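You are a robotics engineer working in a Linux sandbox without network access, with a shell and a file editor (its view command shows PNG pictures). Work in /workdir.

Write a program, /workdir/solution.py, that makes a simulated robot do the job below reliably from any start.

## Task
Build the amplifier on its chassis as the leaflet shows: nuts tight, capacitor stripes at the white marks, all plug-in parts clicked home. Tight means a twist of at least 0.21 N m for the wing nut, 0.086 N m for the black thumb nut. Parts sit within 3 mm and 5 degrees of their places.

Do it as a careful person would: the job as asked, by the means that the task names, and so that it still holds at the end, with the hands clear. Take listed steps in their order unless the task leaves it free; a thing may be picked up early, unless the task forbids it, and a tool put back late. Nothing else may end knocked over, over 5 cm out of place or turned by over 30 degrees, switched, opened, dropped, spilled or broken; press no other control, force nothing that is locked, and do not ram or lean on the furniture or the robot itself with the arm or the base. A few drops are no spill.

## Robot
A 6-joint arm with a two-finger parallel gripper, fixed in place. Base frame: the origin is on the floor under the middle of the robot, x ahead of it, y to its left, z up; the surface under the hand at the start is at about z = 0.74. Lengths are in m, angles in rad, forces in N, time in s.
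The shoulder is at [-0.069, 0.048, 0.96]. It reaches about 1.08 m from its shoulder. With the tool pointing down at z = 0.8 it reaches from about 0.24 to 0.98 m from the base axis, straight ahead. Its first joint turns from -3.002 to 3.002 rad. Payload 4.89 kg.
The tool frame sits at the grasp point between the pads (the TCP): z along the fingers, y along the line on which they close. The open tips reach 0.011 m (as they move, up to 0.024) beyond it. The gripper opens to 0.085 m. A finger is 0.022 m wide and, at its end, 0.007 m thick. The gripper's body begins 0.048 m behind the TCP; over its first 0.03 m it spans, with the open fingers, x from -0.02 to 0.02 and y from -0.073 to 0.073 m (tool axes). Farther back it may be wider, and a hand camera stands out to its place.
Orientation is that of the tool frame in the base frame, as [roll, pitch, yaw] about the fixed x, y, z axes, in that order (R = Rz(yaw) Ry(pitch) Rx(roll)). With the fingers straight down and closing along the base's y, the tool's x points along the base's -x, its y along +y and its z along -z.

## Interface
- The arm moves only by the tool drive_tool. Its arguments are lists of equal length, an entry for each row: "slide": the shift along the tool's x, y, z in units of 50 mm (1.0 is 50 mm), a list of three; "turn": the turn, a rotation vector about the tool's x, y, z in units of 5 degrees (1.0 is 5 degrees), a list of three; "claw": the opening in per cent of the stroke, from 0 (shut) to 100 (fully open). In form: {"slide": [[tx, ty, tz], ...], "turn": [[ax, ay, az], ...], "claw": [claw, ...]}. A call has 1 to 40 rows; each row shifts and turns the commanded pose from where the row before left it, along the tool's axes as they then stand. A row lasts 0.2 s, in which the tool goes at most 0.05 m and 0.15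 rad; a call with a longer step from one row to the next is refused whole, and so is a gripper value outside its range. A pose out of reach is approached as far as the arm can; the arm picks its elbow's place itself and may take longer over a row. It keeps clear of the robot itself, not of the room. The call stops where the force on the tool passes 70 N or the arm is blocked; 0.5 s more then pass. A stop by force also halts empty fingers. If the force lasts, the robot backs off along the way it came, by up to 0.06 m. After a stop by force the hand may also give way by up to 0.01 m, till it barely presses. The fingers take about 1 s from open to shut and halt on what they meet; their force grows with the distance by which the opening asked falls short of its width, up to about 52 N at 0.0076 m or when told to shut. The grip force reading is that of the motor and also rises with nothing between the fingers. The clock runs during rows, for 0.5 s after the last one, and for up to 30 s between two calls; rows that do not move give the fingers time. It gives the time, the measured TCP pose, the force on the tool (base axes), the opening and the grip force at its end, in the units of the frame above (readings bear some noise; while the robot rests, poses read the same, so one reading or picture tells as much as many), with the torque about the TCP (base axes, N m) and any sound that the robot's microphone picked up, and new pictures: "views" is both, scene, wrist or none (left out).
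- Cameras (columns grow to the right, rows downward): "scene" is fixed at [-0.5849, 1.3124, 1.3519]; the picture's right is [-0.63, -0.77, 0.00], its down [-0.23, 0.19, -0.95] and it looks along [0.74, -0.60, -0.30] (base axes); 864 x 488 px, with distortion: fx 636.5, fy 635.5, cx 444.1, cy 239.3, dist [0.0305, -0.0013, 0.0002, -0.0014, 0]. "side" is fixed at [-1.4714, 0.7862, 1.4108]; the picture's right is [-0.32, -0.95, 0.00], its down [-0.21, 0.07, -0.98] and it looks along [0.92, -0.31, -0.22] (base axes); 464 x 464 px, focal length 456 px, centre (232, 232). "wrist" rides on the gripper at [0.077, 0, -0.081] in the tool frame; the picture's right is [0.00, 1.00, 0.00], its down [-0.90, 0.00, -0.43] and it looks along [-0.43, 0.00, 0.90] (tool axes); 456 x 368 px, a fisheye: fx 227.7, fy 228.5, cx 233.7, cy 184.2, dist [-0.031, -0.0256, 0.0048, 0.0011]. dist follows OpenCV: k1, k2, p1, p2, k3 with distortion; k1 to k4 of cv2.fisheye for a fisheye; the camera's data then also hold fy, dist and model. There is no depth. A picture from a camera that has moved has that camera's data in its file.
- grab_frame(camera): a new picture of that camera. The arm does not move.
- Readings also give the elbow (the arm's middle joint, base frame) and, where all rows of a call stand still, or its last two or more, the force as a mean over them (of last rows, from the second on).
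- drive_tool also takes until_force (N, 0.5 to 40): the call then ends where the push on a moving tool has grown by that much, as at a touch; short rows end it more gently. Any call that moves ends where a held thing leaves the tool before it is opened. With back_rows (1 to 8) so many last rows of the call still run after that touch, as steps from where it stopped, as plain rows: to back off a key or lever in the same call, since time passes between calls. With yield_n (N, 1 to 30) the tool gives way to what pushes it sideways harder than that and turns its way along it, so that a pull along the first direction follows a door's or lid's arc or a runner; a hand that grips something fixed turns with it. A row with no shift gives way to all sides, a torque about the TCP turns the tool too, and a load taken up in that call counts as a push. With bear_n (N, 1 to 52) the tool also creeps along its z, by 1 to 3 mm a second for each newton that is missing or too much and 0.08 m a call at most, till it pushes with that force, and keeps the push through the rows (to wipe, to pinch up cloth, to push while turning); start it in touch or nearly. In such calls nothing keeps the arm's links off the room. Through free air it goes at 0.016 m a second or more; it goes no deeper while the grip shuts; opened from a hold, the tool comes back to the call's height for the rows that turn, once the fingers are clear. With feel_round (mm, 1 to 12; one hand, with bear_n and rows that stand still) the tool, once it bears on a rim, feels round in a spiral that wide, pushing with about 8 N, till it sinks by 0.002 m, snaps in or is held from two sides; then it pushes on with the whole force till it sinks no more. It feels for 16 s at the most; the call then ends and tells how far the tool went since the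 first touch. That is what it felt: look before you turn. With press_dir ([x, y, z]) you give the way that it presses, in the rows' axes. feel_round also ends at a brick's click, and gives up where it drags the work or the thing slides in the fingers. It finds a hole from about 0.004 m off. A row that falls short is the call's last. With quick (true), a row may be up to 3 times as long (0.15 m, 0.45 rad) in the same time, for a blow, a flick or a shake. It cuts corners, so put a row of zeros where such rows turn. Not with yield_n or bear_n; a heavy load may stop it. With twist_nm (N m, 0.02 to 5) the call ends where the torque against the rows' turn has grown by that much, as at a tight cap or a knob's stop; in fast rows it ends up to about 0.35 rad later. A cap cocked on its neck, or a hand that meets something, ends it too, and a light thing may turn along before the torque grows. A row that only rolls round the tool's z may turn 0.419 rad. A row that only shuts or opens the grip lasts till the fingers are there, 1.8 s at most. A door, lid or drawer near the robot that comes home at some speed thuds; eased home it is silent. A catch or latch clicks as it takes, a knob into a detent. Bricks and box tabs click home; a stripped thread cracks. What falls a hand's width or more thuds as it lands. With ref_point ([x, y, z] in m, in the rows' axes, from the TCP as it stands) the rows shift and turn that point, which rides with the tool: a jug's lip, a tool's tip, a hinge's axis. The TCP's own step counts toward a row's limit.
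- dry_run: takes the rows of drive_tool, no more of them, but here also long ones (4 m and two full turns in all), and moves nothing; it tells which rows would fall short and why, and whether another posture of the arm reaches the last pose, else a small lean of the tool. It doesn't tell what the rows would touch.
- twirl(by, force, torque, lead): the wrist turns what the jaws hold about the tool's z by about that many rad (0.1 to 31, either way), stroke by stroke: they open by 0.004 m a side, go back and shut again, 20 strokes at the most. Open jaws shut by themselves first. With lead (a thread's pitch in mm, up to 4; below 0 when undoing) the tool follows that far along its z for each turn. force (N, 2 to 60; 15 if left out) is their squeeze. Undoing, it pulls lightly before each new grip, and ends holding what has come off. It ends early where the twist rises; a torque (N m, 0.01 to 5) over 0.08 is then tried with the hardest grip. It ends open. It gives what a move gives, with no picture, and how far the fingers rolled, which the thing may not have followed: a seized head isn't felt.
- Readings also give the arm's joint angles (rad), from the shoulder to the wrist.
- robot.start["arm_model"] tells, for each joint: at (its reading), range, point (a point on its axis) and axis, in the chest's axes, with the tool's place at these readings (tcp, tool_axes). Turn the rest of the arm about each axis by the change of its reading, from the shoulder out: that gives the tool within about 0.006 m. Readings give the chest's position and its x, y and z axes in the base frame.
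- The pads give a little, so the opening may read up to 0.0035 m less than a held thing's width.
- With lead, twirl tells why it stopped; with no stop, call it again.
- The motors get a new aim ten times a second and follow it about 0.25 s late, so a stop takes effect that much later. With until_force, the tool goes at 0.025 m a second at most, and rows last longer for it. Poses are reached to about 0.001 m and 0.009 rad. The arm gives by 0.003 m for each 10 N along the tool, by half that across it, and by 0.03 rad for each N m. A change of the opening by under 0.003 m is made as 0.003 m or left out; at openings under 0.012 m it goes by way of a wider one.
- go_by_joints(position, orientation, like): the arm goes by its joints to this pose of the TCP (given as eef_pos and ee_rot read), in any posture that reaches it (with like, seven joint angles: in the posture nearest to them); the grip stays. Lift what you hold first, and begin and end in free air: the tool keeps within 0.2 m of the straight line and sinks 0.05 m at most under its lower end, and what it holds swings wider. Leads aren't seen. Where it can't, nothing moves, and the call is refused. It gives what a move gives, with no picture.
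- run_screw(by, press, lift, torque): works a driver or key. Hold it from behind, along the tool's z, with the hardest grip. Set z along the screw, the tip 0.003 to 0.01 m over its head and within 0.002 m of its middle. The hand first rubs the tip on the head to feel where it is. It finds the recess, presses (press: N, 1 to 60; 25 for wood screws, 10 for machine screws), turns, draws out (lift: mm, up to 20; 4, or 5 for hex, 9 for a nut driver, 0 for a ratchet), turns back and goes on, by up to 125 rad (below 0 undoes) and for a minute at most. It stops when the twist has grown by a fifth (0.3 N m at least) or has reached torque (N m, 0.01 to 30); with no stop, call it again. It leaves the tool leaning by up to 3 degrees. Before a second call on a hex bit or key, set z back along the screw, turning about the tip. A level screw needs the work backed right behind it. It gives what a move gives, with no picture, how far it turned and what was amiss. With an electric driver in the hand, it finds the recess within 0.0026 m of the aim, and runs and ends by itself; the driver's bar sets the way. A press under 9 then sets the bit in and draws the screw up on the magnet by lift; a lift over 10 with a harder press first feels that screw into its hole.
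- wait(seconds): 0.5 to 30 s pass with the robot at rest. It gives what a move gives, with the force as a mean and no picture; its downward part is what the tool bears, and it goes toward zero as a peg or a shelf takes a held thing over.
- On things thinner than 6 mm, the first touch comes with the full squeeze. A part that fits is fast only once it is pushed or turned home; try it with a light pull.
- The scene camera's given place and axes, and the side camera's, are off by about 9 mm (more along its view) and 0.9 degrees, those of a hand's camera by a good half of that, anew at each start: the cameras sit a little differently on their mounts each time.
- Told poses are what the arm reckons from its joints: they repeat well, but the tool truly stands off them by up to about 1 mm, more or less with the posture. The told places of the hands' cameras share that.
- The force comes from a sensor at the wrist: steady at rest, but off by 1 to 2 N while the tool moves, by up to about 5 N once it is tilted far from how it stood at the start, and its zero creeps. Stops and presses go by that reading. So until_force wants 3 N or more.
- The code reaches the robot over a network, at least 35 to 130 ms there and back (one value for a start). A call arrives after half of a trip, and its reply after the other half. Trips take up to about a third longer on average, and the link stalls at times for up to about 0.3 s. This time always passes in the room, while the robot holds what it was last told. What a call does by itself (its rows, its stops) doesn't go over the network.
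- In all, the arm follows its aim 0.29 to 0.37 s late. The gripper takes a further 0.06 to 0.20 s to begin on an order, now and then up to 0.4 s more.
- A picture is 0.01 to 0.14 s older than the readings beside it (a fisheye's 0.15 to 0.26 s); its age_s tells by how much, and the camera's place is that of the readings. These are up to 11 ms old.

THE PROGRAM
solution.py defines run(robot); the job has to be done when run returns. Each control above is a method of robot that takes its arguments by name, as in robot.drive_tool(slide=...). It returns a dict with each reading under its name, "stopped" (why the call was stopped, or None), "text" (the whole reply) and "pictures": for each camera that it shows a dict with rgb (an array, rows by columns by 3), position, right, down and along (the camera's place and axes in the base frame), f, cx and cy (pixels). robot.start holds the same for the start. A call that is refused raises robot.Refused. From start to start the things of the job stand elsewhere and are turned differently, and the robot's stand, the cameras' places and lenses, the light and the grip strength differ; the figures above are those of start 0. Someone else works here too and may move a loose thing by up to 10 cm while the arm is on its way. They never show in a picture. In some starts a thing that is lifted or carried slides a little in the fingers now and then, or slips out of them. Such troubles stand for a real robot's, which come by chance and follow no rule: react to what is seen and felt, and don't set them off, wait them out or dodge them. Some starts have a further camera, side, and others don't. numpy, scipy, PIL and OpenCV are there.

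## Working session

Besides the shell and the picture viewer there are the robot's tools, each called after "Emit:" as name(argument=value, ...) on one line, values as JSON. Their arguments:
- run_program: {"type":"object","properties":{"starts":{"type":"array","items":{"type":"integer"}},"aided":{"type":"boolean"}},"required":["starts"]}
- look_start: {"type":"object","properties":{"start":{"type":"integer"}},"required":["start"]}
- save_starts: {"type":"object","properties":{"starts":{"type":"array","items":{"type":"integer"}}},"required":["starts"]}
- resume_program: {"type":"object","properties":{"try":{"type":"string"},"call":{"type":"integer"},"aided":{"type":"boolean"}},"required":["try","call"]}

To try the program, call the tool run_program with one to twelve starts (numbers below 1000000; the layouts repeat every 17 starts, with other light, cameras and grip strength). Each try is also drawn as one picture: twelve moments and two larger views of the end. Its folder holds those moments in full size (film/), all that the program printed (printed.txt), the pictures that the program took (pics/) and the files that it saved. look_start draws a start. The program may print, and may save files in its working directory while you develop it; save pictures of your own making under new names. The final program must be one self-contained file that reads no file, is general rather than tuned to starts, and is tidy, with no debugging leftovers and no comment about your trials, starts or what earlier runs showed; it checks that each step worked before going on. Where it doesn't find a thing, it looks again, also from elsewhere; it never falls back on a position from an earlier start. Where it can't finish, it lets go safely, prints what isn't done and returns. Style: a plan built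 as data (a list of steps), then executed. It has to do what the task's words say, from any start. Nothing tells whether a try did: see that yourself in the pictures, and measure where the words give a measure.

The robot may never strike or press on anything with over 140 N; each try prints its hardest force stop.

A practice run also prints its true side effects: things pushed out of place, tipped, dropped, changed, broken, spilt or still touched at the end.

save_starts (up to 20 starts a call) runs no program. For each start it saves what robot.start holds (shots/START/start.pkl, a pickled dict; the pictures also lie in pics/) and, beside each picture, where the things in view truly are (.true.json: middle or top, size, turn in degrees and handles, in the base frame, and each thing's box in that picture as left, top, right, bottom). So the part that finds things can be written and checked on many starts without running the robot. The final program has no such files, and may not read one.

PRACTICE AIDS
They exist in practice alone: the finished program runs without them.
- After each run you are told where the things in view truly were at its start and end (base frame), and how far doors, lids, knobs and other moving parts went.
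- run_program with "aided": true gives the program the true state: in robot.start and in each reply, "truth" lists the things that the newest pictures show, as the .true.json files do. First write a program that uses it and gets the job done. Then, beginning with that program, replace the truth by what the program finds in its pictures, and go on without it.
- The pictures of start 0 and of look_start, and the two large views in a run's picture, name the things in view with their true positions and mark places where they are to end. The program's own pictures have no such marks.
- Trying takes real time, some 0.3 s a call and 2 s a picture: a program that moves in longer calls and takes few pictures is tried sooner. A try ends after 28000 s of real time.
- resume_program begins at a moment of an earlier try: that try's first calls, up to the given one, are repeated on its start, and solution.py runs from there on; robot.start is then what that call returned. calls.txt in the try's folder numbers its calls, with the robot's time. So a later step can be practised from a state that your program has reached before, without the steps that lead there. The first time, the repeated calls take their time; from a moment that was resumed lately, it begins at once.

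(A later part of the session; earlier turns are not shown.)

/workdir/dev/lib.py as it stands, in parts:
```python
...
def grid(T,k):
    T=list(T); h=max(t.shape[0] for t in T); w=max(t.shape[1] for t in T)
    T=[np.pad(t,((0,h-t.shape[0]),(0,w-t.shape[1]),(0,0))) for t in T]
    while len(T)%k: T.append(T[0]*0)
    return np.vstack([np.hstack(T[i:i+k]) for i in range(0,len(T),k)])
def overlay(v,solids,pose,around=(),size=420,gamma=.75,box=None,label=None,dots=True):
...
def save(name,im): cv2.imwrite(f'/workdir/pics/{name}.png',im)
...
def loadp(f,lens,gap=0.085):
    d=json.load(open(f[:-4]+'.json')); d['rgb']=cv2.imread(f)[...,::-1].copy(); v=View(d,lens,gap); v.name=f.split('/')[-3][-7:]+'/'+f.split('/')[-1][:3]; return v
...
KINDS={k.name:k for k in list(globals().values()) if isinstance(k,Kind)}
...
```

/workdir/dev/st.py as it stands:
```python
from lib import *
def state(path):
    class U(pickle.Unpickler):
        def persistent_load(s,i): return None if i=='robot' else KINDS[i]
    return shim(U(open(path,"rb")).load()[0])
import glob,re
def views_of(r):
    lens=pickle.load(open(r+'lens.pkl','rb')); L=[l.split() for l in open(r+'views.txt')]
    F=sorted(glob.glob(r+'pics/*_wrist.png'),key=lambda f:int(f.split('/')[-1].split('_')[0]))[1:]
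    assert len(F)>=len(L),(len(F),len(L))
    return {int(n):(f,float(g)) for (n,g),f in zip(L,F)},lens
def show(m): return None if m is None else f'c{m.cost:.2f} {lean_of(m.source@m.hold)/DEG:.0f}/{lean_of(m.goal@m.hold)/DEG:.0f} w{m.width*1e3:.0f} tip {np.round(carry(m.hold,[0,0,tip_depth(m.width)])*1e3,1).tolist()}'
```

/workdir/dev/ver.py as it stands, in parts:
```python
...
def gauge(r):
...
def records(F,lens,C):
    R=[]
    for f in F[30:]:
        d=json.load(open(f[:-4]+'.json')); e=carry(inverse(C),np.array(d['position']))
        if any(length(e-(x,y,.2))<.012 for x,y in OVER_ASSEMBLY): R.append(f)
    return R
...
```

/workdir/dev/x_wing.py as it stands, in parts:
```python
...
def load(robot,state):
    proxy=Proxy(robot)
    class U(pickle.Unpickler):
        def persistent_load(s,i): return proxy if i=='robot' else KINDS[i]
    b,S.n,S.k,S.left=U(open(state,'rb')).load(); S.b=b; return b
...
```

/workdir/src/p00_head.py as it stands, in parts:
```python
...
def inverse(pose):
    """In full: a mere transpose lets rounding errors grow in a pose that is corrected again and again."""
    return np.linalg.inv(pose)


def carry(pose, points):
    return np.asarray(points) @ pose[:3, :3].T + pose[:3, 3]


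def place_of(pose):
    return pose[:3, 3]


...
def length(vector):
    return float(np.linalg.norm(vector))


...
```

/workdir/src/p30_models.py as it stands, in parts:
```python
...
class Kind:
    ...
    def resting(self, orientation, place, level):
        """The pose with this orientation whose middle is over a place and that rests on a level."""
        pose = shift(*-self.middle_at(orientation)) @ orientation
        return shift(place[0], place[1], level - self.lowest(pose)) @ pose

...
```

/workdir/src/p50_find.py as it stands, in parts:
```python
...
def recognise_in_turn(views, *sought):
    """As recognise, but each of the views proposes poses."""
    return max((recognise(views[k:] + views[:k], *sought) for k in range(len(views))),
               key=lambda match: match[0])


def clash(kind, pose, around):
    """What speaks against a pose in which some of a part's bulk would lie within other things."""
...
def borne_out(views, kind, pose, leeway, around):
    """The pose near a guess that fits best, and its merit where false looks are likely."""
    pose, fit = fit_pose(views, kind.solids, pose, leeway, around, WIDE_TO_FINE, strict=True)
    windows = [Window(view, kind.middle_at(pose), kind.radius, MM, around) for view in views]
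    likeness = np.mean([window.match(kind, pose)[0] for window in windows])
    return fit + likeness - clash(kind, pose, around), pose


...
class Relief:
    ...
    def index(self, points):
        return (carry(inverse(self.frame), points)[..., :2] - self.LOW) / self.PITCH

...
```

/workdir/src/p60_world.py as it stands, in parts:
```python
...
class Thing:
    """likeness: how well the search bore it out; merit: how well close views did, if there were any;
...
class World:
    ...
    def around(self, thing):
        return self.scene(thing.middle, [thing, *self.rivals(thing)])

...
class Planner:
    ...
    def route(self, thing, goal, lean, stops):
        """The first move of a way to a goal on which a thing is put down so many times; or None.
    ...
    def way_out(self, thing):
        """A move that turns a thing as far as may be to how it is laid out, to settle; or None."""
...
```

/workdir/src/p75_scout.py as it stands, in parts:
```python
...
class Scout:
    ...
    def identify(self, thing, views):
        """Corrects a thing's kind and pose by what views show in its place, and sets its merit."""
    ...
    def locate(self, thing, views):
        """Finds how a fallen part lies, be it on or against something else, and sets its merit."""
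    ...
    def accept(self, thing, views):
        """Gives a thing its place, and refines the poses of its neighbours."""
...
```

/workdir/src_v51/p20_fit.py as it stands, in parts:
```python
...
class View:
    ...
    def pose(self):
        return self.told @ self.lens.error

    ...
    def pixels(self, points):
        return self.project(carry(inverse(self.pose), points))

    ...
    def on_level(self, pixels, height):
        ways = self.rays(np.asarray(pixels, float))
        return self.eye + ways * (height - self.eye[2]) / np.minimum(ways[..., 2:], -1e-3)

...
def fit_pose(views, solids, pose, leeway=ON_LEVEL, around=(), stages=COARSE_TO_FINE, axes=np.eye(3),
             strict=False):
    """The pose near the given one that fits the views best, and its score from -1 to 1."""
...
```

```bash
cd /workdir; cat src/p50*.py
```

```text
# ---------------------------------------------------------------- telling paints apart

def likelihoods(view, colours):
    """The log-likelihood of every paint (last axis) for a view's colours, over an unknown one's."""
    result = np.empty(colours.shape[:-1] + (len(COLOURS),), np.float32)
    burnt_out = (colours * view.tint > 247) @ [1, 2, 4]
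    for pattern in np.unique(burnt_out):
        where = burnt_out == pattern
        some, doubt = colours[where], np.diag([4.5 + 14 * (pattern >> k & 1) for k in range(3)]) ** 2
        for k, colour in enumerate(0.9 * COLOURS):
            cover = 0.27 ** 2 * np.outer(colour, colour) + GLOSS[k] ** 2 + doubt
            misfit = (((some - colour) @ np.linalg.inv(cover)) * (some - colour)).sum(-1)
            result[where, k] = 13 - 4.5 * np.log1p(misfit / 6) - 0.5 * np.linalg.slogdet(cover)[1]
    return result


def opened(mask, width):
    """A mask without what is narrower than a width."""
    return cv2.morphologyEx(np.uint8(mask), cv2.MORPH_OPEN, np.ones((width, width)))


def likeliest_paints(view):
    """For every pixel its paint's number; -1 for an unknown one, HAND where nothing shows."""
    if view.paints is None:
        odds = likelihoods(view, view.image())
        view.paints = np.where(odds.max(-1) > -0.5, odds.argmax(-1), -1)
        view.paints[view.paints == HAND] = BLACK
        red, green, blue = np.moveaxis(view.image(2) + 1, -1, 0)
        too_yellow = opened(green / red - blue / green > 0.23, 5) > 0
        bench = opened((view.paints == BENCH) & ~too_yellow, 3)
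        _, labels, stats, _ = cv2.connectedComponentsWithStats(bench, connectivity=4)
        view.paints[(view.paints == BENCH) & ((stats[labels, cv2.CC_STAT_AREA] < 1500) | (bench == 0))] = -1
        pixels = np.mgrid[:odds.shape[1], :odds.shape[0]].T
        fingers = trace([(finger_solids(view.gap), view.tool)], view.eye,
                        view.rays(pixels[::2, ::2].reshape(-1, 2)))[1] == HAND
        fingers = cv2.resize(np.uint8(fingers.reshape(pixels[::2, ::2].shape[:2])), odds.shape[1::-1])
        view.paints[~view.shows(pixels) | (cv2.dilate(fingers, np.ones((19, 19))) > 0)] = HAND
    return view.paints


def paints_at(view, points):
    paints = likeliest_paints(view)
    pixels = np.clip(np.rint(view.pixels(points)).astype(int), 0, np.array(paints.shape[::-1]) - 1)
    return paints[pixels[..., 1], pixels[..., 0]]


def paint_numbers(names):
    return [PAINT_NAMES.index(name) for name in names.split()]


# ---------------------------------------------------------------- recognising parts

CELL = 0.002


class Window:
    """The pixels of a view around a point, in which a thing of some radius is sought."""

    def __init__(self, view, point, radius, reach, around=()):
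        self.view = view
        per_metre = view.focal[0] / length(point - view.eye)
        self.step = max(0.8, radius * per_metre / (18 if radius < 0.1 else 36))
        self.reach = int(reach * per_metre / self.step + 1)
        half = int(1.1 * radius * per_metre / self.step + 4) + self.reach
        pixels = view.pixels(point) + self.step * np.mgrid[-half:half + 1, -half:half + 1].T
        inner = (slice(self.reach, -self.reach),) * 2
        ways = view.rays(pixels)
        self.ways = ways[inner]
        hand = (finger_solids(view.gap), view.tool)
        behind = trace([hand, *around], view.eye, ways.reshape(-1, 3))[1].reshape(ways.shape[:2])
        shown = view.shows(pixels, 2) & (cv2.dilate(np.uint8(behind == HAND), np.ones((3, 3))) == 0)
        odds = likelihoods(view, view.sample(pixels, 1 if self.step < 2 else 2))
        self.paints = 1 / (1 + np.exp(np.maximum(odds.max(-1, keepdims=True), 0) - odds - 2))
        self.ground = np.maximum(np.take_along_axis(self.paints, behind[..., None], -1)[..., 0],
                                 self.paints[..., [BENCH, WOOD]].max(-1))
        self.paints[~shown], self.ground[~shown] = 0.4, 0.7
        self.bare = np.float32(behind == BENCH)

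    def match(self, kind, pose):
        """How alike the kind looks here, from 0 to 1, and the pose slid to where it does most."""
        depth, paint, _, _ = trace([(kind.solids, pose)], self.view.eye, self.ways.reshape(-1, 3))
        paint = np.where(np.isfinite(depth), paint, -1).reshape(self.ways.shape[:2])
        body = np.uint8(paint >= 0)
        if not body.any() or body.all():
            return 0.0, pose

        def mean(picture, mask):
            return cv2.matchTemplate(np.ascontiguousarray(picture), np.float32(mask / mask.sum()),
                                     cv2.TM_CCORR)

        masks = {k: paint == k for k in np.unique(paint) if k >= 0}
        weights = {k: mask.sum() ** 0.6 for k, mask in masks.items()}
        inside = sum(weights[k] * mean(self.paints[..., k], mask) for k, mask in masks.items())
        own = self.paints[..., list(masks)].max(-1)
        outside = mean(np.maximum(self.ground * (1 - 0.6 * own * self.bare), 0.6 * (1 - own)),
                       cv2.dilate(body, np.ones((7, 7))) > body)
        scores = inside / sum(weights.values()) * outside
        cell = np.array(np.unravel_index(scores.argmax(), scores.shape))
        middle = kind.middle_at(pose)
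        there = self.view.pixels(middle) + (cell[::-1] - self.reach) * self.step
        return float(scores.max()), shift(*self.view.on_level(there, middle[2]) - middle) @ pose


def orientations(kind, stances, step=15):
    """A kind's orientations on a level, as far as they look different."""
    for stance in stances:
        upright, level = abs(stance[2, 2]) > 0.99, abs(stance[2, 2]) < 0.01
        for yaw in np.arange(0, 360 / (kind.twins if upright else 1 + (level and kind.two_ended)), step):
            yield turn(yaw * DEG * Z) @ stance


def tumbled(kind):
    """Stances all round, for a part that may lean on something. The main board is too broad to tip over."""
    tilts = (10, 20) if kind is BOARD else range(0, 91 if kind.two_ended else 181, 30)
    for tilt in tilts:
        count = 1 if tilt in (0, 180) else 12 if 60 <= tilt <= 120 else 8
        for spin in np.arange(0, 360 / kind.twins, 360 / count):
            yield turn(tilt * DEG * Y) @ turn(spin * DEG * Z)


def recognise(views, kind, point, level, reach, around=(), stances=None):
    """The score and pose of a kind that rests on a level, about where the first view sees a point.

    The first view proposes poses, and all views judge them.
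    """
    view = views[0]
    window = Window(view, point, kind.radius, reach, around)
    found = []
    for orientation in orientations(kind, stances or kind.stances):
        height = kind.middle_at(kind.resting(orientation, point, level))[2]
        place = view.on_level(view.pixels(point), height)
        found.append(window.match(kind, kind.resting(orientation, place, level)))
    found.sort(key=lambda match: -match[0])
    others = [Window(other, kind.middle_at(found[0][1]), 1.2 * kind.radius, 2 * MM, around)
              for other in views[1:]]
    return max(((np.mean([score] + [other.match(kind, pose)[0] for other in others]), pose)
                for score, pose in found[:12]), key=lambda match: match[0])


def recognise_in_turn(views, *sought):
    """As recognise, but each of the views proposes poses."""
    return max((recognise(views[k:] + views[:k], *sought) for k in range(len(views))),
               key=lambda match: match[0])


def clash(kind, pose, around):
    """What speaks against a pose in which some of a part's bulk would lie within other things."""
    depths = [np.full(len(kind.core), 1.0)]
    for solids, other in around:
        points = carry(inverse(other) @ pose, kind.core)
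        depths += [solid.distance(points) for solid in solids]
    return 2 * np.mean(np.min(depths, 0) < -0.5 * MM)


def borne_out(views, kind, pose, leeway, around):
    """The pose near a guess that fits best, and its merit where false looks are likely."""
    pose, fit = fit_pose(views, kind.solids, pose, leeway, around, WIDE_TO_FINE, strict=True)
    windows = [Window(view, kind.middle_at(pose), kind.radius, MM, around) for view in views]
    likeness = np.mean([window.match(kind, pose)[0] for window in windows])
    return fit + likeness - clash(kind, pose, around), pose


def by_stripe(views, pose):
    """A capacitor's pose, spun and perhaps turned over to where views show its stripe on its top."""
    angles = np.arange(120) * 3 * DEG
    ways = np.c_[np.cos(angles), np.sin(angles), 0 * angles]
    ring = (np.multiply.outer((7.5, 8.5, 9.5), ways) + STRIPE_TOP * Z) * MM
    options = []
    for end in (pose, CAPACITOR.turned_over(pose)):
        points = carry(end, ring)
        lights = [view.sample(view.pixels(points)).mean((0, 2)) for view in views
                  if unit(view.eye - points[0, 0]) @ end[:3, 2] > 0.25]
        if not lights:
            options.append((0.0, end))
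            continue
        light = np.mean([light - np.median(light) for light in lights], 0)
        sectors = (ways @ ways.T > math.cos(20 * DEG)) @ light / 13
        white = (ways @ ways[sectors.argmax()] > 0.7) * np.clip(2 * light / (sectors.max() + 1) - 0.5, 0, 1)
        options.append((sectors.max() - 25, end @ turn(heading(white @ ways) * Z)))
    return max(options, key=lambda option: option[0])[1]


def best_views(views, point, count):
    """The nearest views that show a point well."""
    ring = point + 0.012 * np.array([X, -X, Y, -Y])
    good = [view for view in views if (paints_at(view, ring) != HAND).all()]
    return sorted(good, key=lambda view: length(view.eye - point))[:count]


def patches(view, kind, level):
    """The middles of a view's patches that have a kind's colours and could be of its size."""
    mask = np.isin(likeliest_paints(view), paint_numbers(kind.colours))
    _, _, stats, centres = cv2.connectedComponentsWithStats(np.uint8(mask))
    for (*_, wide, high, area), centre in zip(stats[1:], centres[1:]):
        point = view.on_level(centre, level + kind.middle[2])
        far = length(point - view.eye)
        across = 2 * kind.radius * view.focal[0] / far
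        if (view.eye[2] - level > 0.6 * far and area > max(6, 0.04 * across ** 2)
                and max(wide, high) < 1.4 * across + 4):
            yield point


def changes(view, kind, level, newer=()):
    """The points where something other than wood has turned up since the earlier view.

    newer are models of things that are known to have come since.
    """
    cells = cells_under(view, level + kind.middle[2])
    old, new = (either.sample(either.pixels(cells), 1.5) for either in (view.earlier, view))
    paints = paints_at(view, cells)
    shown = (paints != HAND) & (paints_at(view.earlier, cells) != HAND)
    new *= np.median(old[shown] / (new[shown] + 1), 0)
    slack = 5 + 0.06 * old + 0.15 * cv2.morphologyEx(old, cv2.MORPH_GRADIENT, np.ones((3, 3)))
    changed = shown & (np.abs(new - old) > slack).any(-1) & ~np.isin(paints, (BENCH, WOOD))
    changed[changed] = np.isinf(trace(newer, view.eye, unit(cells[changed] - view.eye))[0])
    return cells[peaks(changed, kind)]


def cells_under(view, height):
    return level_cells(shift(*view.eye[:2], height), (-0.25, -0.25), (0.25, 0.25), CELL)


def peaks(marked, kind):
    """The cells round which marked ones gather to about a kind's size."""
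    share = cv2.GaussianBlur(np.float32(marked), (0, 0), 0.4 * kind.radius / CELL)
    return (share > 0.12) & (share == cv2.dilate(share, np.ones((int(kind.radius / CELL),) * 2)))


def sightings(views, kind, level, wanted, around=(), hints=patches, stances=None):
    """Scores and poses, best first, of what looks like a kind at the points that are wanted."""
    tried, found = [], []
    for point, view in sorted(((point, view) for view in views for point in hints(view, kind, level)
                               if wanted(point)), key=lambda pair: length(pair[0] - pair[1].eye)):
        if all(length((point - other)[:2]) > 0.7 * kind.radius + 0.004 for other in tried):
            tried.append(point)
            judges = [view] + [other for other in best_views(views, point, 3) if other is not view]
            found.append(recognise(judges[:3], kind, point, level, 0.5 * kind.radius, around, stances))
    return sorted(found, key=lambda match: -match[0])


# ---------------------------------------------------------------- big things, seen from above

def level_cells(frame, low, high, pitch):
    xs, ys = (np.arange(a, b, pitch) for a, b in zip(low, high))
    return carry(frame, np.stack([*np.meshgrid(xs, ys), np.zeros((len(ys), len(xs)))], -1))


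def best_oblong(filled, bare, pitch, half, yaws, open_back=False):
    """The score, cell and yaw of the oblong that is best filled and has a bare rim round it."""
    reach = int((length(half) + 0.03) / pitch)
    offsets = np.mgrid[-reach:reach + 1, -reach:reach + 1].T * pitch
    found = []
    for yaw in yaws:
        local = offsets @ turn(yaw * Z)[:2, :2]
        beyond = (np.abs(local) - half).max(-1)
        rim = (beyond > 0.003) & (beyond < 0.025) & (local[..., 1] < (half[1] if open_back else 1))
        inside, rim = np.float32((beyond < 0) / (beyond < 0).sum()), np.float32(rim / rim.sum())
        score = (cv2.filter2D(np.float32(filled), -1, inside - rim)
                 * np.minimum(1, 2 * cv2.filter2D(np.float32(bare), -1, rim)))
        found.append((score.max(), np.unravel_index(score.argmax(), score.shape), yaw))
    return max(found)


def chassis_guess(view):
    """Where a view shows a blue-grey oblong of the chassis's size with wood round it, or None."""
    cells = level_cells(shift(*view.eye[:2], BENCH_HEIGHT + 0.012), (-0.65, -0.65), (0.65, 0.65), 0.005)
    paints = paints_at(view, cells)
    score, cell, yaw = best_oblong(np.isin(paints, paint_numbers('chassis grey steel navy blue fins')),
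                                   paints == BENCH, 0.005, (0.162, 0.082), np.arange(60) * 3 * DEG)
    return shift(*cells[cell][:2], BENCH_HEIGHT) @ turn(yaw * Z) if score > 0.45 else None


def assembly_guess(view, last):
    """Where a view shows the chassis, with whatever is fitted to it, near its last pose."""
    cells = level_cells(last @ shift(0, 0, 0.012), (-0.32, -0.26), (0.32, 0.26), 0.005)
    paints = paints_at(view, cells)
    _, cell, yaw = best_oblong(~np.isin(paints, (BENCH, HAND)), paints == BENCH, 0.005, (0.162, 0.082),
                               np.arange(-60, 61, 3) * DEG)
    return shift(*(cells[cell] - place_of(last))[:2], 0) @ last @ turn(yaw * Z)


def fit_chassis(view, guess):
    """Its pose on the bench, and the score. The fit leaves the height free: the lens is not yet gauged."""
    leeway = (0.03, 0.03, 0.02) + ON_LEVEL[3:]
    pose, score = max((fit_pose([view], CHASSIS.solids, guess @ turn(yaw * Z), leeway, (), WIDE_TO_COARSE)
                       for yaw in (0, math.pi)), key=lambda fit: fit[1])
    return shift(0, 0, BENCH_HEIGHT - pose[2, 3]) @ pose, score


class Relief:
    """How high unknown things may stand on the bench: all space that no view shows to be empty."""

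    LOW, HIGH, PITCH = np.array([-0.85, -0.5]), np.array([0.9, 0.65]), 0.005

    def __init__(self, views, frame):
        self.frame = frame
        self.cells = level_cells(frame, self.LOW, self.HIGH, self.PITCH)
        paints = np.array([paints_at(view, self.cells) for view in views])
        seen, bare = (paints != HAND).sum(0), (paints == BENCH).sum(0)
        self.bare = bare > 0.2 * seen
        wide = opened(self.bare, 9)
        self.bench = cv2.fillConvexPoly(0 * wide, cv2.convexHull(cv2.findNonZero(wide)), 1) > 0
        standing = opened(self.bench & ~self.bare & (seen > 1), 3) > 0
        self.heights = np.zeros(standing.shape, np.float32)
        for height in np.arange(0.01, 0.31, 0.01):
            self.heights[standing] = height
            paints = np.array([paints_at(view, self.cells[standing] + height * Z) for view in views])
            standing[standing] = (paints == BENCH).sum(0) < np.clip((paints != HAND).sum(0) / 3, 1, 2)
        self.surveyed = self.heights.copy()

    def leaflet(self):
        """The pose of the leaflet that stands behind the frame's origin, or None."""
        behind = np.abs(carry(inverse(self.frame), self.cells)[..., 0]) < 0.45
        score, cell, yaw = best_oblong((self.heights > 0) & behind, self.bare, self.PITCH,
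                                       (0.212, 0.07), np.arange(-40, 41, 1.5) * DEG, open_back=True)
        pose = self.frame @ turn(yaw * Z)
        pose[:3, 3] = self.cells[cell]
        return pose @ shift(0, -0.07, 0) if score > 0.65 else None

    def leave_out(self, models):
        """Forgets what stands where some (kind, pose) do, down to what they rest on."""
        self.heights = self.surveyed.copy()
        for kind, pose in models:
            corners = np.int32(np.rint(self.index(carry(pose, kind.corners))))
            mask = cv2.fillConvexPoly(np.zeros(self.heights.shape, np.uint8), cv2.convexHull(corners), 1)
            near = cv2.dilate(mask, np.ones((5, 5))) > 0
            under = max(0, kind.lowest(pose) - self.frame[2, 3] - 0.003)
            self.heights[near] = np.minimum(self.heights[near], under)

    def index(self, points):
        return (carry(inverse(self.frame), points)[..., :2] - self.LOW) / self.PITCH

    def at(self, picture, points):
        cells = np.clip(np.rint(self.index(points)).astype(int), 0, np.array(picture.shape[::-1]) - 1)
        return picture[cells[..., 1], cells[..., 0]]
```

```bash
cd /workdir/dev; cat > t_127b.py <<'E'
from ver import *
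import job
class U(pickle.Unpickler):
    def persistent_load(s,i): return None if i=='robot' else KINDS[i]
r='/workdir/runs/060_start127'
T=[]
for ns in ((1279,1281,1284),(1350,1352,1354)):
    b,lens,C=U(open('w127.pkl','rb')).load(); w=b.world; sc=b.scout
    w.things=[t for t in w.things if t.kind in (CHASSIS,LEAFLET,CARD_RACK,CARD,CONTROL,GREY_KNOB,ORANGE_KNOB)]
    t=max((t for t in w.things if t.kind is CARD),key=lambda t:carry(inverse(C),t.middle)[0])
    V=[loadp(f'{r}/pics/{n}_wrist.png',lens) for n in ns]
    sc.identify(t,V[:1]); print('one',t.merit,t.pose[2,:3])
    ar=w.around(t)
    found=[]
    for st in CARD.stances:
        l,P=recognise_in_turn(V,CARD,t.middle,w.level,.008,ar,[st]); P,f=fit_pose(V,CARD.solids,P,around=ar); A,f2=fit_pose(V,CARD.solids,P,ASKEW,ar,WIDE_TO_FINE)
        print(' stance',st[2,:3],'like',round(l,2),'fit',round(f,2),'clash',clash(CARD,P,ar),'askew',round(f2,2),A[2,:3],'clash',clash(CARD,A,ar),'borne',borne_out(V,CARD,A,ASKEW,ar)[0])
    sc.identify(t,V); print('three',t.merit,t.pose[2,:3],carry(inverse(C),t.middle))
    T+=[overlay(v,CARD.solids,t.pose,ar,size=230) for v in V]
    sc.accept(t,V)
    goal=C@PLAN[4].seat@PLAN[14].seat
    for st in (0,1,2): print(st,show(b.planner.route(t,goal,LEAN_LIMIT,st)))
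    print('out',show(b.planner.way_out(t)))
save('c127',grid(T,6))
E
time python t_127b.py
```

```text
one -0.0399761640953655 [1. 0. 0.]
 stance [1. 0. 0.] like 0.45 fit -0.49 clash 0.20192307692307693 askew -0.01 [ 0.9491 -0.1349  0.2846] clash 0.0 borne 0.5399854684964365
 stance [-1.  0.  0.] like 0.28 fit -0.6 clash 0.5769230769230769 askew -0.27 [-0.9482  0.1324  0.2887] clash 0.41346153846153844 borne -0.3708875640805472
three 0.0838265118966855 [ 0.9491 -0.1349  0.2846] [ 0.3112 -0.0375  0.0128]
0 c0.12 59/15 w38 tip [12.0, 0.0, 16.8]
1 c-0.43 18/0 w38 tip [2.0, 0.0, 30.0]
2 c-0.43 18/0 w38 tip [2.0, 0.0, 30.0]
out c-0.43 18/0 w38 tip [2.0, 0.0, 30.0]
one -0.15103994191179906 [1. 0. 0.]
 stance [1. 0. 0.] like 0.44 fit -0.52 clash 0.20192307692307693 askew 0.14 [ 0.9493 -0.1264  0.2879] clash 0.0 borne 0.7078968360686043
 stance [-1.  0.  0.] like 0.26 fit -0.68 clash 0.6730769230769231 askew -0.25 [-0.9498  0.1223  0.288 ] clash 0.4326923076923077 borne -0.3998400161344997
three 0.23377490919683208 [ 0.9493 -0.1264  0.2879] [ 0.3112 -0.0374  0.0128]
0 c0.10 58/15 w38 tip [12.0, 0.0, 16.8]
1 c-0.45 18/0 w38 tip [2.0, 0.0, 30.0]
2 c-0.45 18/0 w38 tip [2.0, 0.0, 30.0]
out c-0.45 18/0 w38 tip [2.0, 0.0, 30.0]
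real	0m33.166s
user	0m35.191s
sys	0m0.210s
```

```bash
cd /workdir/dev; python - <<'E'
from ver import *
r='/workdir/runs/060_start132'
lens,C,F=gauge(r); N=[int(f.split('/')[-1].split('_')[0]) for f in F]
R=[int(f.split('/')[-1].split('_')[0]) for f in records(F,lens,C)]; print(R)
for f,n in zip(F,N):
    if R[10]<=n<=R[18]:
        v=loadp(f,lens); 
        p=v.on_level(v.pixels(carry(v.tool,place_of(CAMERA_IN_TOOL)+SIGHT*.1)),.748)
        print(n,np.round(carry(inverse(C),p)[:2]*1e3).astype(int).tolist(),round(v.eye[2]-.74,2),end=' | ')
print(); print(C)
E
grep -h "DOUBT" ../runs/0[45]*/log.txt | awk '{for(i=1;i<=NF;i++) if($i=="merit") m=$(i+1); t=($0 ~ /true/)?"near":"none"; split($0,a,"examine "); split(a[2],b," merit"); print b[1],m,t}' | sort | awk '{k=$0; sub(/ [-0-9.]+ (near|none)$/,"",k); v[k]=v[k]" "$(NF-1) substr($NF,2,1)} END{for(k in v) print k":"v[k]}' | sort | cut -c1-330
```

```text
[173, 175, 211, 214, 353, 355, 392, 394, 665, 667, 936, 938, 1163, 1165, 1341, 1343, 1406, 1408, 1466, 1468, 1540, 1542, 1579, 1581, 1619, 1621, 1685, 1687, 1753, 1755, 1819, 1821, 1854, 1856, 1893, 1895, 1937, 1939, 1978, 1980]
936 [-83, 25] 0.21 | 938 [77, 25] 0.21 | 940 [-558, 101] 0.19 | 942 [-556, 90] 0.12 | 944 [-566, 88] 0.12 | 946 [-541, 109] 0.12 | 949 [-553, 102] 0.12 | 951 [-554, 101] 0.12 | 953 [-528, 108] 0.12 | 955 [-547, 104] 0.12 | 957 [-551, 102] 0.12 | 959 [-544, 108] 0.12 | 961 [-552, 100] 0.12 | 963 [-553, 100] 0.12 | 965 [-529, 108] 0.12 | 967 [-547, 105] 0.12 | 969 [-549, 102] 0.12 | 971 [-489, 205] 0.12 | 973 [-486, 213] 0.16 | 975 [-494, 213] 0.12 | 977 [-444, -45] 0.31 | 979 [-193, -65] 0.31 | 981 [56, -64] 0.31 | 983 [307, -65] 0.31 | 985 [507, -45] 0.31 | 987 [456, 185] 0.31 | 989 [256, 185] 0.31 | 991 [-44, 124] 0.31 | 993 [-378, 128] 0.31 | 995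 [-536, 109] 0.12 | 997 [-548, 105] 0.12 | 1000 [-551, 103] 0.12 | 1002 [-563, 98] 0.12 | 1004 [-551, 101] 0.16 | 1006 [-551, 101] 0.16 | 1008 [-529, 107] 0.19 | 1010 [-539, 106] 0.12 | 1012 [-529, 111] 0.16 | 1014 [-551, 85] 0.12 | 1016 [-565, 91] 0.12 | 1018 [-556, 92] 0.12 | 1020 [-552, 99] 0.12 | 1022 [-558, 105] 0.12 | 1024 [-551, 104] 0.12 | 1026 [-592, -168] 0.23 | 1028 [-422, -168] 0.23 | 1030 [-250, -168] 0.23 | 1032 [-79, -168] 0.23 | 1034 [93, -168] 0.23 | 1036 [264, -168] 0.23 | 1038 [437, -168] 0.23 | 1040 [520, -250] 0.23 | 1042 [506, -127] 0.23 | 1044 [436, 2] 0.23 | 1046 [264, 2] 0.23 | 1049 [93, 2] 0.23 | 1051 [-79, 2] 0.23 | 1053 [-250, 1] 0.23 | 1055 [-374, -57] 0.23 | 1057 [-559, -30] 0.23 | 1059 [-477, 44] 0.23 | 1061 [-381, 119] 0.23 | 1063 [-250, 183] 0.23 | 1065 [-79, 183] 0.23 | 1067 [93, 182] 0.23 | 1069 [264, 183] 0.23 | 1071 [435, 183] 0.23 | 1073 [567, 119] 0.23 | 1076 [-684, -23] 0.19 | 1078 [-680, -20] 0.11 | 1080 [-697, -23] 0.11 | 1082 [-545, 98] 0.12 | 1084 [-552, 102] 0.12 | 1086 [-554, 101] 0.12 | 1088 [-564, 99] 0.12 | 1090 [-551, 101] 0.16 | 1092 [-551, 101] 0.16 | 1094 [-532, 111] 0.19 | 1096 [-548, 98] 0.12 | 1098 [-547, 100] 0.12 | 1100 [-539, 109] 0.12 | 1103 [-552, 105] 0.12 | 1105 [-553, 103] 0.12 | 1107 [-550, 99] 0.12 | 1109 [-560, 103] 0.12 | 1111 [-563, 102] 0.12 | 1113 [-565, 99] 0.12 | 1115 [-550, 101] 0.15 | 1117 [-550, 101] 0.15 | 1119 [-534, 111] 0.19 | 1121 [-548, 101] 0.12 | 1123 [-545, 103] 0.12 | 1125 [-537, 108] 0.12 | 1127 [-549, 105] 0.12 | 1129 [-551, 103] 0.12 | 1131 [-549, 99] 0.12 | 1133 [-559, 102] 0.12 | 1135 [-561, 102] 0.12 | 1137 [-529, 108] 0.12 | 1139 [-547, 105] 0.12 | 1141 [-549, 102] 0.12 | 1143 [-560, 89] 0.19 | 1145 [-552, 87] 0.12 | 1147 [-559, 92] 0.16 | 1149 [-549, 104] 0.19 | 1151 [-539, 103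] 0.12 | 1153 [-551, 103] 0.12 | 1155 [-554, 102] 0.12 | 1158 [-561, 103] 0.12 | 1160 [-561, 102] 0.12 | 1163 [-84, 25] 0.21 | 1165 [76, 25] 0.21 | 1167 [-540, 109] 0.12 | 1169 [-550, 106] 0.12 | 1171 [-553, 105] 0.12 | 1173 [-529, 107] 0.12 | 1175 [-546, 105] 0.12 | 1177 [-549, 101] 0.12 | 1179 [-528, 107] 0.12 | 1181 [-545, 106] 0.12 | 1183 [-549, 103] 0.12 | 1185 [-539, 107] 0.12 | 1187 [-552, 101] 0.12 | 1189 [-553, 100] 0.12 | 1191 [-528, 108] 0.12 | 1193 [-548, 104] 0.12 | 1195 [-551, 102] 0.12 | 1197 [-544, 108] 0.12 | 1199 [-553, 102] 0.12 | 1201 [-554, 101] 0.12 | 1203 [-444, -45] 0.31 | 1205 [-194, -65] 0.31 | 1207 [56, -64] 0.31 | 1209 [306, -64] 0.31 | 1211 [506, -44] 0.31 | 1213 [455, 186] 0.31 | 1215 [255, 185] 0.31 | 1217 [-45, 125] 0.31 | 1219 [-379, 128] 0.31 | 1222 [-524, 109] 0.19 | 1224 [-532, 95] 0.12 | 1226 [-526, 97] 0.15 | 1228 [-307, -153] 0.17 | 1230 [-303, -159] 0.12 | 1232 [-315, -156] 0.12 | 1234 [-295, -174] 0.16 | 1244 [140, -82] 0.16 | 1341 [-84, 22] 0.21 | 1343 [76, 24] 0.21 | 1345 [418, 5] 0.18 | 1347 [418, -6] 0.13 | 1349 [409, 11] 0.13 | 1352 [415, -16] 0.17 | 1363 [-14, -39] 0.17 | 1406 [-83, 23] 0.21 | 1408 [77, 23] 0.21 | 1410 [416, -29] 0.18 | 1412 [417, -39] 0.13 | 1414 [404, -21] 0.13 | 1416 [414, -48] 0.17 | 1427 [-14, -62] 0.16 | 1466 [-83, 24] 0.21 | 
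[[ 0.7056  0.7086 -0.      0.4526]
 [-0.7086  0.7056 -0.      0.5221]
 [ 0.      0.      1.      0.7406]
 [ 0.      0.      0.      1.    ]]
amplifier card->amplifier card: -0.20o -0.41o -0.72e -0.79o 0.00o 0.15o 0.17o 0.31o 0.34e 0.34o
capacitor->capacitor: -0.03o -0.03o -0.03o -0.04o -0.04o -0.07o -0.07o -0.07o -0.08o -0.08o -0.08o -0.09o -0.11o -0.11o -0.11o -0.12o -0.14e -0.15o -0.15o -0.15o -0.15o -0.17o -0.18o -0.19o -0.19o -0.20o -0.24o -0.25o -0.27o -0.95o 0.01o 0.03o 0.04e 0.04o 0.05o 0.06o 0.07o 0.08o 0.08o 0.09o 0.09o 0.15e 0.24o 0.25o 0.27o 0.27o 0.
clamp disc->clamp disc: -0.05o -0.19o 0.13o 0.25e 0.25e 0.25e 0.26o 0.28e 0.29e 0.30e 0.30o 0.33e 0.33e 0.34e 0.35e 0.35e 0.35e 0.36e 0.36e 0.36e 0.37e 0.37e 0.38e 0.38e 0.38e 0.38e 0.38e 0.38e 0.38e 0.38e 0.38e 0.39e 0.39e 0.39e 0.39e 0.39e 0.39e 0.39e 0.39e 0.39e 0.40e 0.40e 0.40e 0.40e 0.40e 0.40e 0.40e 0.40e 0.40e 0.40e 0.40
control board->control board: -0.44o -0.79o 0.00o 0.00o 0.00o 0.49e 0.50e
fuse->fuse: -0.01o -0.01o -0.01o -0.02o -0.03o -0.03o -0.03o -0.04o -0.05o -0.06o -0.06o -0.07o -0.07o -0.08o -0.08o -0.09e -0.09o -0.09o -0.11o -0.12o -0.13o -0.17o -0.17o -0.18o -0.19o -0.19o -0.19o -0.20o -0.20o -0.21o -0.21o -0.22o -0.23o -0.23o -0.25o -0.25o -0.25o -0.34o -0.60o -0.61o 0.00o 0.00o 0.01o 0.01o 0.02o 0.02o 0.
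grey knob->grey knob: -0.04o -0.06o -0.11o -0.17o -0.60o 0.01o 0.15o 0.20e 0.20e 0.21e 0.21o 0.24e 0.24e 0.25o 0.29o 0.30e 0.31e 0.32e 0.34o 0.36e 0.39e 0.41e 0.42e 0.42o 0.46e 0.47e 0.47o 0.49e 0.49e 0.49o 0.49o 0.50e 0.50o
main board->main board: 0.27e 0.27e 0.31e 0.32e 0.33e 0.33e 0.34e 0.35e 0.36e 0.36e 0.45e 0.47e 0.49e 0.49e 0.49e
orange knob->orange knob: 0.02o 0.19e
relay->relay: -0.64e -0.81o
ring transformer->ring transformer: -0.11o -0.17o -0.72o -0.73o -0.73o -0.84o -0.88o
rubber pad->rubber pad: -0.03o -0.06o -0.09o -0.11o 0.00o 0.03o 0.04o 0.04o 0.04o 0.08o 0.08o 0.08o 0.08o 0.09o 0.09o 0.09o 0.09o 0.10o 0.10o 0.12o 0.12o 0.12o 0.12o 0.14o 0.14o 0.14o 0.16o 0.17o 0.20o 0.23o 0.24o 0.28o 0.31e 0.31o 0.32o 0.37o 0.38o 0.38o 0.40e 0.41o 0.41o 0.42o 0.43o 0.43o 0.43o 0.44o 0.44o 0.46o 0.46o 0.47o 0.
thumb nut->thumb nut: -0.03o -0.04o -0.05o -0.05o -0.09o -0.20o -0.21o -0.21o -0.36o -0.45o -0.55e -0.65e 0.00o 0.00o 0.00o 0.00o 0.00o 0.01o 0.06e 0.07o 0.08e 0.08o 0.08o 0.08o 0.09o 0.10o 0.11o 0.11o 0.13o 0.13o 0.13o 0.15o 0.15o 0.15o 0.16o 0.17o 0.20o 0.24o 0.24o 0.25o 0.26o 0.27o 0.28o 0.29o 0.32e 0.32o 0.33o 0.34e 0.34o 0.
thumb nut->wing nut: 0.34o
wing nut->thumb nut: 0.59e
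wing nut->wing nut: -0.04o -0.06o -0.09o -0.11o -0.12o -0.13o -0.20o -0.41o -0.77o -0.81o -0.81o -0.82o -0.87o 0.00o 0.00o 0.00o 0.00o 0.00o 0.18o 0.21o 0.22e 0.29e 0.30e 0.30e 0.30e 0.31e 0.31e 0.33e 0.33e 0.33e 0.34o 0.35e 0.35o 0.50e
{k.name}->{t.kind.name} {t.merit:.2f} none: {t.merit:.2f}o
```

```bash
cd /workdir/dev; python - <<'E'
from ver import *
r='/workdir/runs/060_start132'
lens,C,F=gauge(r); N=[int(f.split('/')[-1].split('_')[0]) for f in F]
for f,n in zip(F,N):
    if 665<=n<=938:
        v=loadp(f,lens); 
        p=v.on_level(v.pixels(carry(v.tool,place_of(CAMERA_IN_TOOL)+SIGHT*.1)),.748)
        print(n,np.round(carry(inverse(C),p)[:2]*1e3).astype(int).tolist(),round(v.eye[2]-.74,2),end=' | ')
T=[]
for n in (940,942,944,946,953,959,971,973,977,979,993,1028,1030,1055,1076,1203,1205,1222,1224,1228,1230,1232):
    f=F[N.index(n)]; v=loadp(f,lens); im=cv2.imread(f); im=(255*(im/255.)**.8).astype(np.uint8)
    p=v.pixels(carry(C,(-.307,-.156,.008))).astype(int); cv2.circle(im,tuple(p.tolist()),22,(0,255,0),1)
    im=cv2.resize(im,None,fx=.5,fy=.5,interpolation=cv2.INTER_AREA); cv2.putText(im,str(n),(3,14),0,.5,(255,255,0),1); T.append(im)
save('sheet',grid(T,6))
E
```

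```text
665 [-84, 24] 0.21 | 667 [76, 24] 0.21 | 669 [-555, 100] 0.19 | 671 [-545, 102] 0.12 | 673 [-553, 103] 0.12 | 675 [-531, 106] 0.12 | 677 [-553, 98] 0.12 | 679 [-552, 98] 0.12 | 681 [-530, 107] 0.12 | 683 [-548, 105] 0.12 | 686 [-551, 102] 0.12 | 688 [-544, 108] 0.12 | 690 [-553, 101] 0.12 | 692 [-554, 101] 0.12 | 694 [-543, 108] 0.12 | 696 [-553, 101] 0.12 | 698 [-556, 101] 0.12 | 700 [-531, 108] 0.12 | 702 [-546, 105] 0.12 | 704 [-549, 102] 0.12 | 706 [-444, -45] 0.31 | 708 [-194, -65] 0.31 | 710 [57, -64] 0.31 | 712 [307, -63] 0.31 | 714 [507, -44] 0.31 | 716 [456, 185] 0.31 | 718 [256, 185] 0.31 | 721 [-44, 125] 0.31 | 723 [-378, 128] 0.31 | 725 [-539, 108] 0.12 | 727 [-552, 105] 0.12 | 729 [-553, 105] 0.12 | 731 [-549, 99] 0.12 | 733 [-559, 103] 0.12 | 735 [-561, 101] 0.12 | 737 [-560, 90] 0.19 | 739 [-553, 87] 0.12 | 741 [-558, 92] 0.16 | 743 [-636, -21] 0.19 | 745 [-650, -29] 0.16 | 747 [-644, -25] 0.16 | 750 [58, 126] 0.17 | 752 [55, 121] 0.12 | 754 [51, 127] 0.12 | 756 [337, -18] 0.17 | 758 [339, -22] 0.12 | 760 [330, -19] 0.12 | 762 [255, 103] 0.17 | 764 [258, 99] 0.12 | 766 [249, 100] 0.12 | 768 [414, 7] 0.18 | 771 [422, 2] 0.13 | 773 [403, 1] 0.13 | 775 [413, -24] 0.18 | 777 [421, -30] 0.13 | 779 [401, -31] 0.13 | 781 [-243, -136] 0.17 | 783 [-237, -139] 0.12 | 785 [-243, -141] 0.12 | 787 [-563, 100] 0.12 | 789 [-551, 100] 0.15 | 791 [-551, 100] 0.15 | 794 [-552, 59] 0.15 | 796 [-563, 66] 0.16 | 798 [-550, 64] 0.12 | 800 [-537, 107] 0.12 | 802 [-552, 106] 0.12 | 804 [-554, 105] 0.12 | 806 [-560, 102] 0.12 | 808 [-554, 99] 0.12 | 810 [-561, 101] 0.12 | 812 [-544, 108] 0.12 | 814 [-554, 101] 0.12 | 816 [-555, 100] 0.12 | 818 [-530, 108] 0.12 | 820 [-547, 105] 0.12 | 822 [-550, 102] 0.12 | 824 [-554, 101] 0.12 | 826 [-555, 100] 0.12 | 829 [-562, 102] 0.08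 | 831 [-553, 100] 0.12 | 833 [-555, 100] 0.12 | 835 [-566, 103] 0.11 | 837 [-593, -168] 0.23 | 839 [-422, -168] 0.23 | 841 [-251, -168] 0.23 | 843 [-79, -168] 0.23 | 845 [92, -167] 0.23 | 847 [264, -168] 0.23 | 849 [436, -167] 0.23 | 851 [519, -250] 0.23 | 853 [505, -127] 0.23 | 855 [436, 3] 0.23 | 857 [264, 2] 0.23 | 859 [93, 2] 0.23 | 861 [-79, 2] 0.23 | 863 [-250, 2] 0.23 | 865 [-374, -57] 0.23 | 867 [-560, -29] 0.23 | 869 [-477, 44] 0.23 | 871 [-381, 118] 0.23 | 873 [-250, 182] 0.23 | 876 [-79, 182] 0.23 | 878 [93, 182] 0.23 | 880 [264, 182] 0.23 | 882 [435, 182] 0.23 | 884 [568, 119] 0.23 | 886 [-525, 110] 0.19 | 888 [-548, 103] 0.12 | 890 [-549, 101] 0.12 | 892 [-527, 76] 0.15 | 894 [-530, 79] 0.12 | 896 [-539, 81] 0.12 | 898 [-559, 87] 0.19 | 900 [-553, 86] 0.12 | 902 [-558, 91] 0.16 | 904 [-558, 95] 0.19 | 906 [-564, 97] 0.12 | 908 [-553, 95] 0.15 | 911 [-534, 110] 0.19 | 913 [-549, 101] 0.12 | 915 [-546, 103] 0.12 | 917 [-560, 89] 0.19 | 919 [-553, 86] 0.12 | 921 [-558, 91] 0.16 | 923 [-548, 105] 0.19 | 925 [-541, 104] 0.12 | 927 [-550, 102] 0.12 | 929 [-562, 85] 0.12 | 931 [-555, 81] 0.12 | 933 [-561, 83] 0.12 | 936 [-83, 25] 0.21 | 938 [77, 25] 0.21 | 
```

View /workdir/pics/sheet.png

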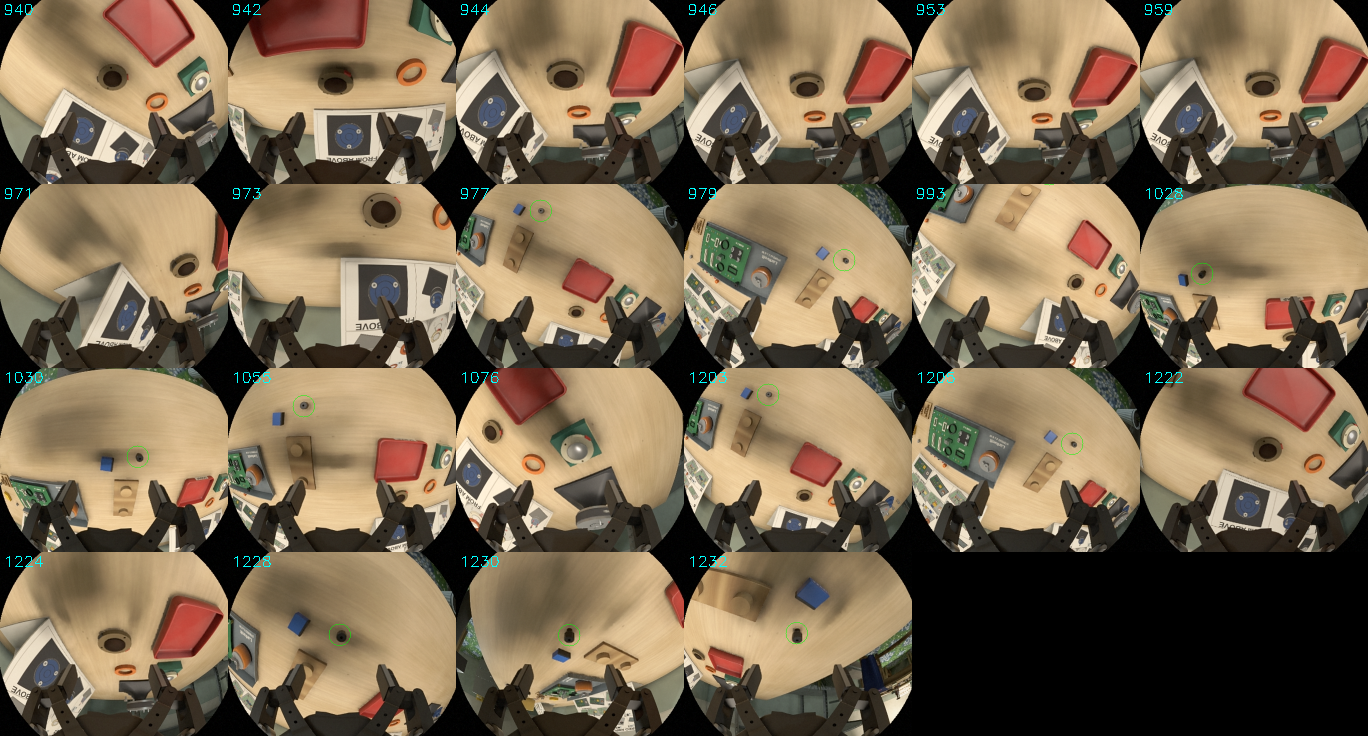

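```bash
cd /workdir/dev; cat ed.py; cat > t_false.py <<'E'
from ver import *
import job,sys
def triples(r,a,b):
    lens,C,F=gauge(r); V=[loadp(f,lens) for f in F if a<=int(f.split('/')[-1].split('_')[0])<=b]; out=[]
    for i in range(len(V)-2):
        T=V[i:i+3]
        if any(v.eye[2]-.74>.2 for v in T): continue
        P=[v.on_level(v.pixels(carry(v.tool,place_of(CAMERA_IN_TOOL)+SIGHT*.1)),.748) for v in T]
        if length(P[1]-P[2])<.012 and length(P[0]-P[1])<.03 and (not out or out[-1][0]+3<=i): out.append((i,T,P[0]))
    return lens,C,out
r,a,b,kind=sys.argv[1],int(sys.argv[2]),int(sys.argv[3]),globals()[sys.argv[4]]
lens,C,out=triples('/workdir/runs/'+r,a,b); print(len(out))
B=state('/workdir/runs/061_start125/st0179.pkl'); w=B.world; sc=B.scout; sc.chassis=Thing(CHASSIS,C,True); w.level=C[2,3]
for i,T,p in out[::int(sys.argv[5])]:
    t=Thing(kind,kind.resting(kind.stances[0],p,w.level)); w.things=[sc.chassis,t]
    sc.identify(t,T[:1]); sc.identify(t,T); m=t.merit; t0=time.time(); sc.locate(t,T)
    print(T[0].name,np.round(carry(inverse(C),p)[:2]*1e3),t.kind.name,f'identify {m:.2f} locate {t.merit:.2f} sure {t.kind.sure} {time.time()-t0:.0f}s',flush=True)
E
(python t_false.py 060_start132 669 1226 THUMB_NUT 3 > /tmp/f1.txt 2>&1 &) ; python t_false.py 060_start127 1356 1859 CARD 3 > /tmp/f2.txt 2>&1; sleep 45; cat /tmp/f1.txt /tmp/f2.txt
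```

```text
def sub(f,a,b):
    f='/workdir/src/'+[n for n in __import__('os').listdir('/workdir/src') if n.startswith(f)][0] if f[0]=='p' else f
    s=open(f).read(); assert s.count(a)==1,(f,a,s.count(a)); open(f,'w').write(s.replace(a,b))
def between(f,a,z,b):
    f='/workdir/src/'+[n for n in __import__('os').listdir('/workdir/src') if n.startswith(f)][0] if f[0]=='p' else f
    s=open(f).read(); assert s.count(a)==1,(f,a,s.count(a)); i=s.index(a); j=s.index(z,i) if z else len(s); open(f,'w').write(s[:i]+b+s[j:])
61
tart132/669 [-555.  100.] thumb nut identify 0.45 locate 0.11 sure 0.77 3s
tart132/688 [-544.  108.] thumb nut identify 0.61 locate 0.38 sure 0.77 3s
tart132/725 [-539.  108.] thumb nut identify 0.57 locate 0.22 sure 0.77 3s
tart132/743 [-636.  -21.] thumb nut identify 0.05 locate -0.04 sure 0.77 3s
tart132/762 [255. 103.] grey knob identify 1.21 locate 1.21 sure 0.5 1s
tart132/787 [-563.  100.] thumb nut identify 0.50 locate 0.27 sure 0.77 3s
0
```

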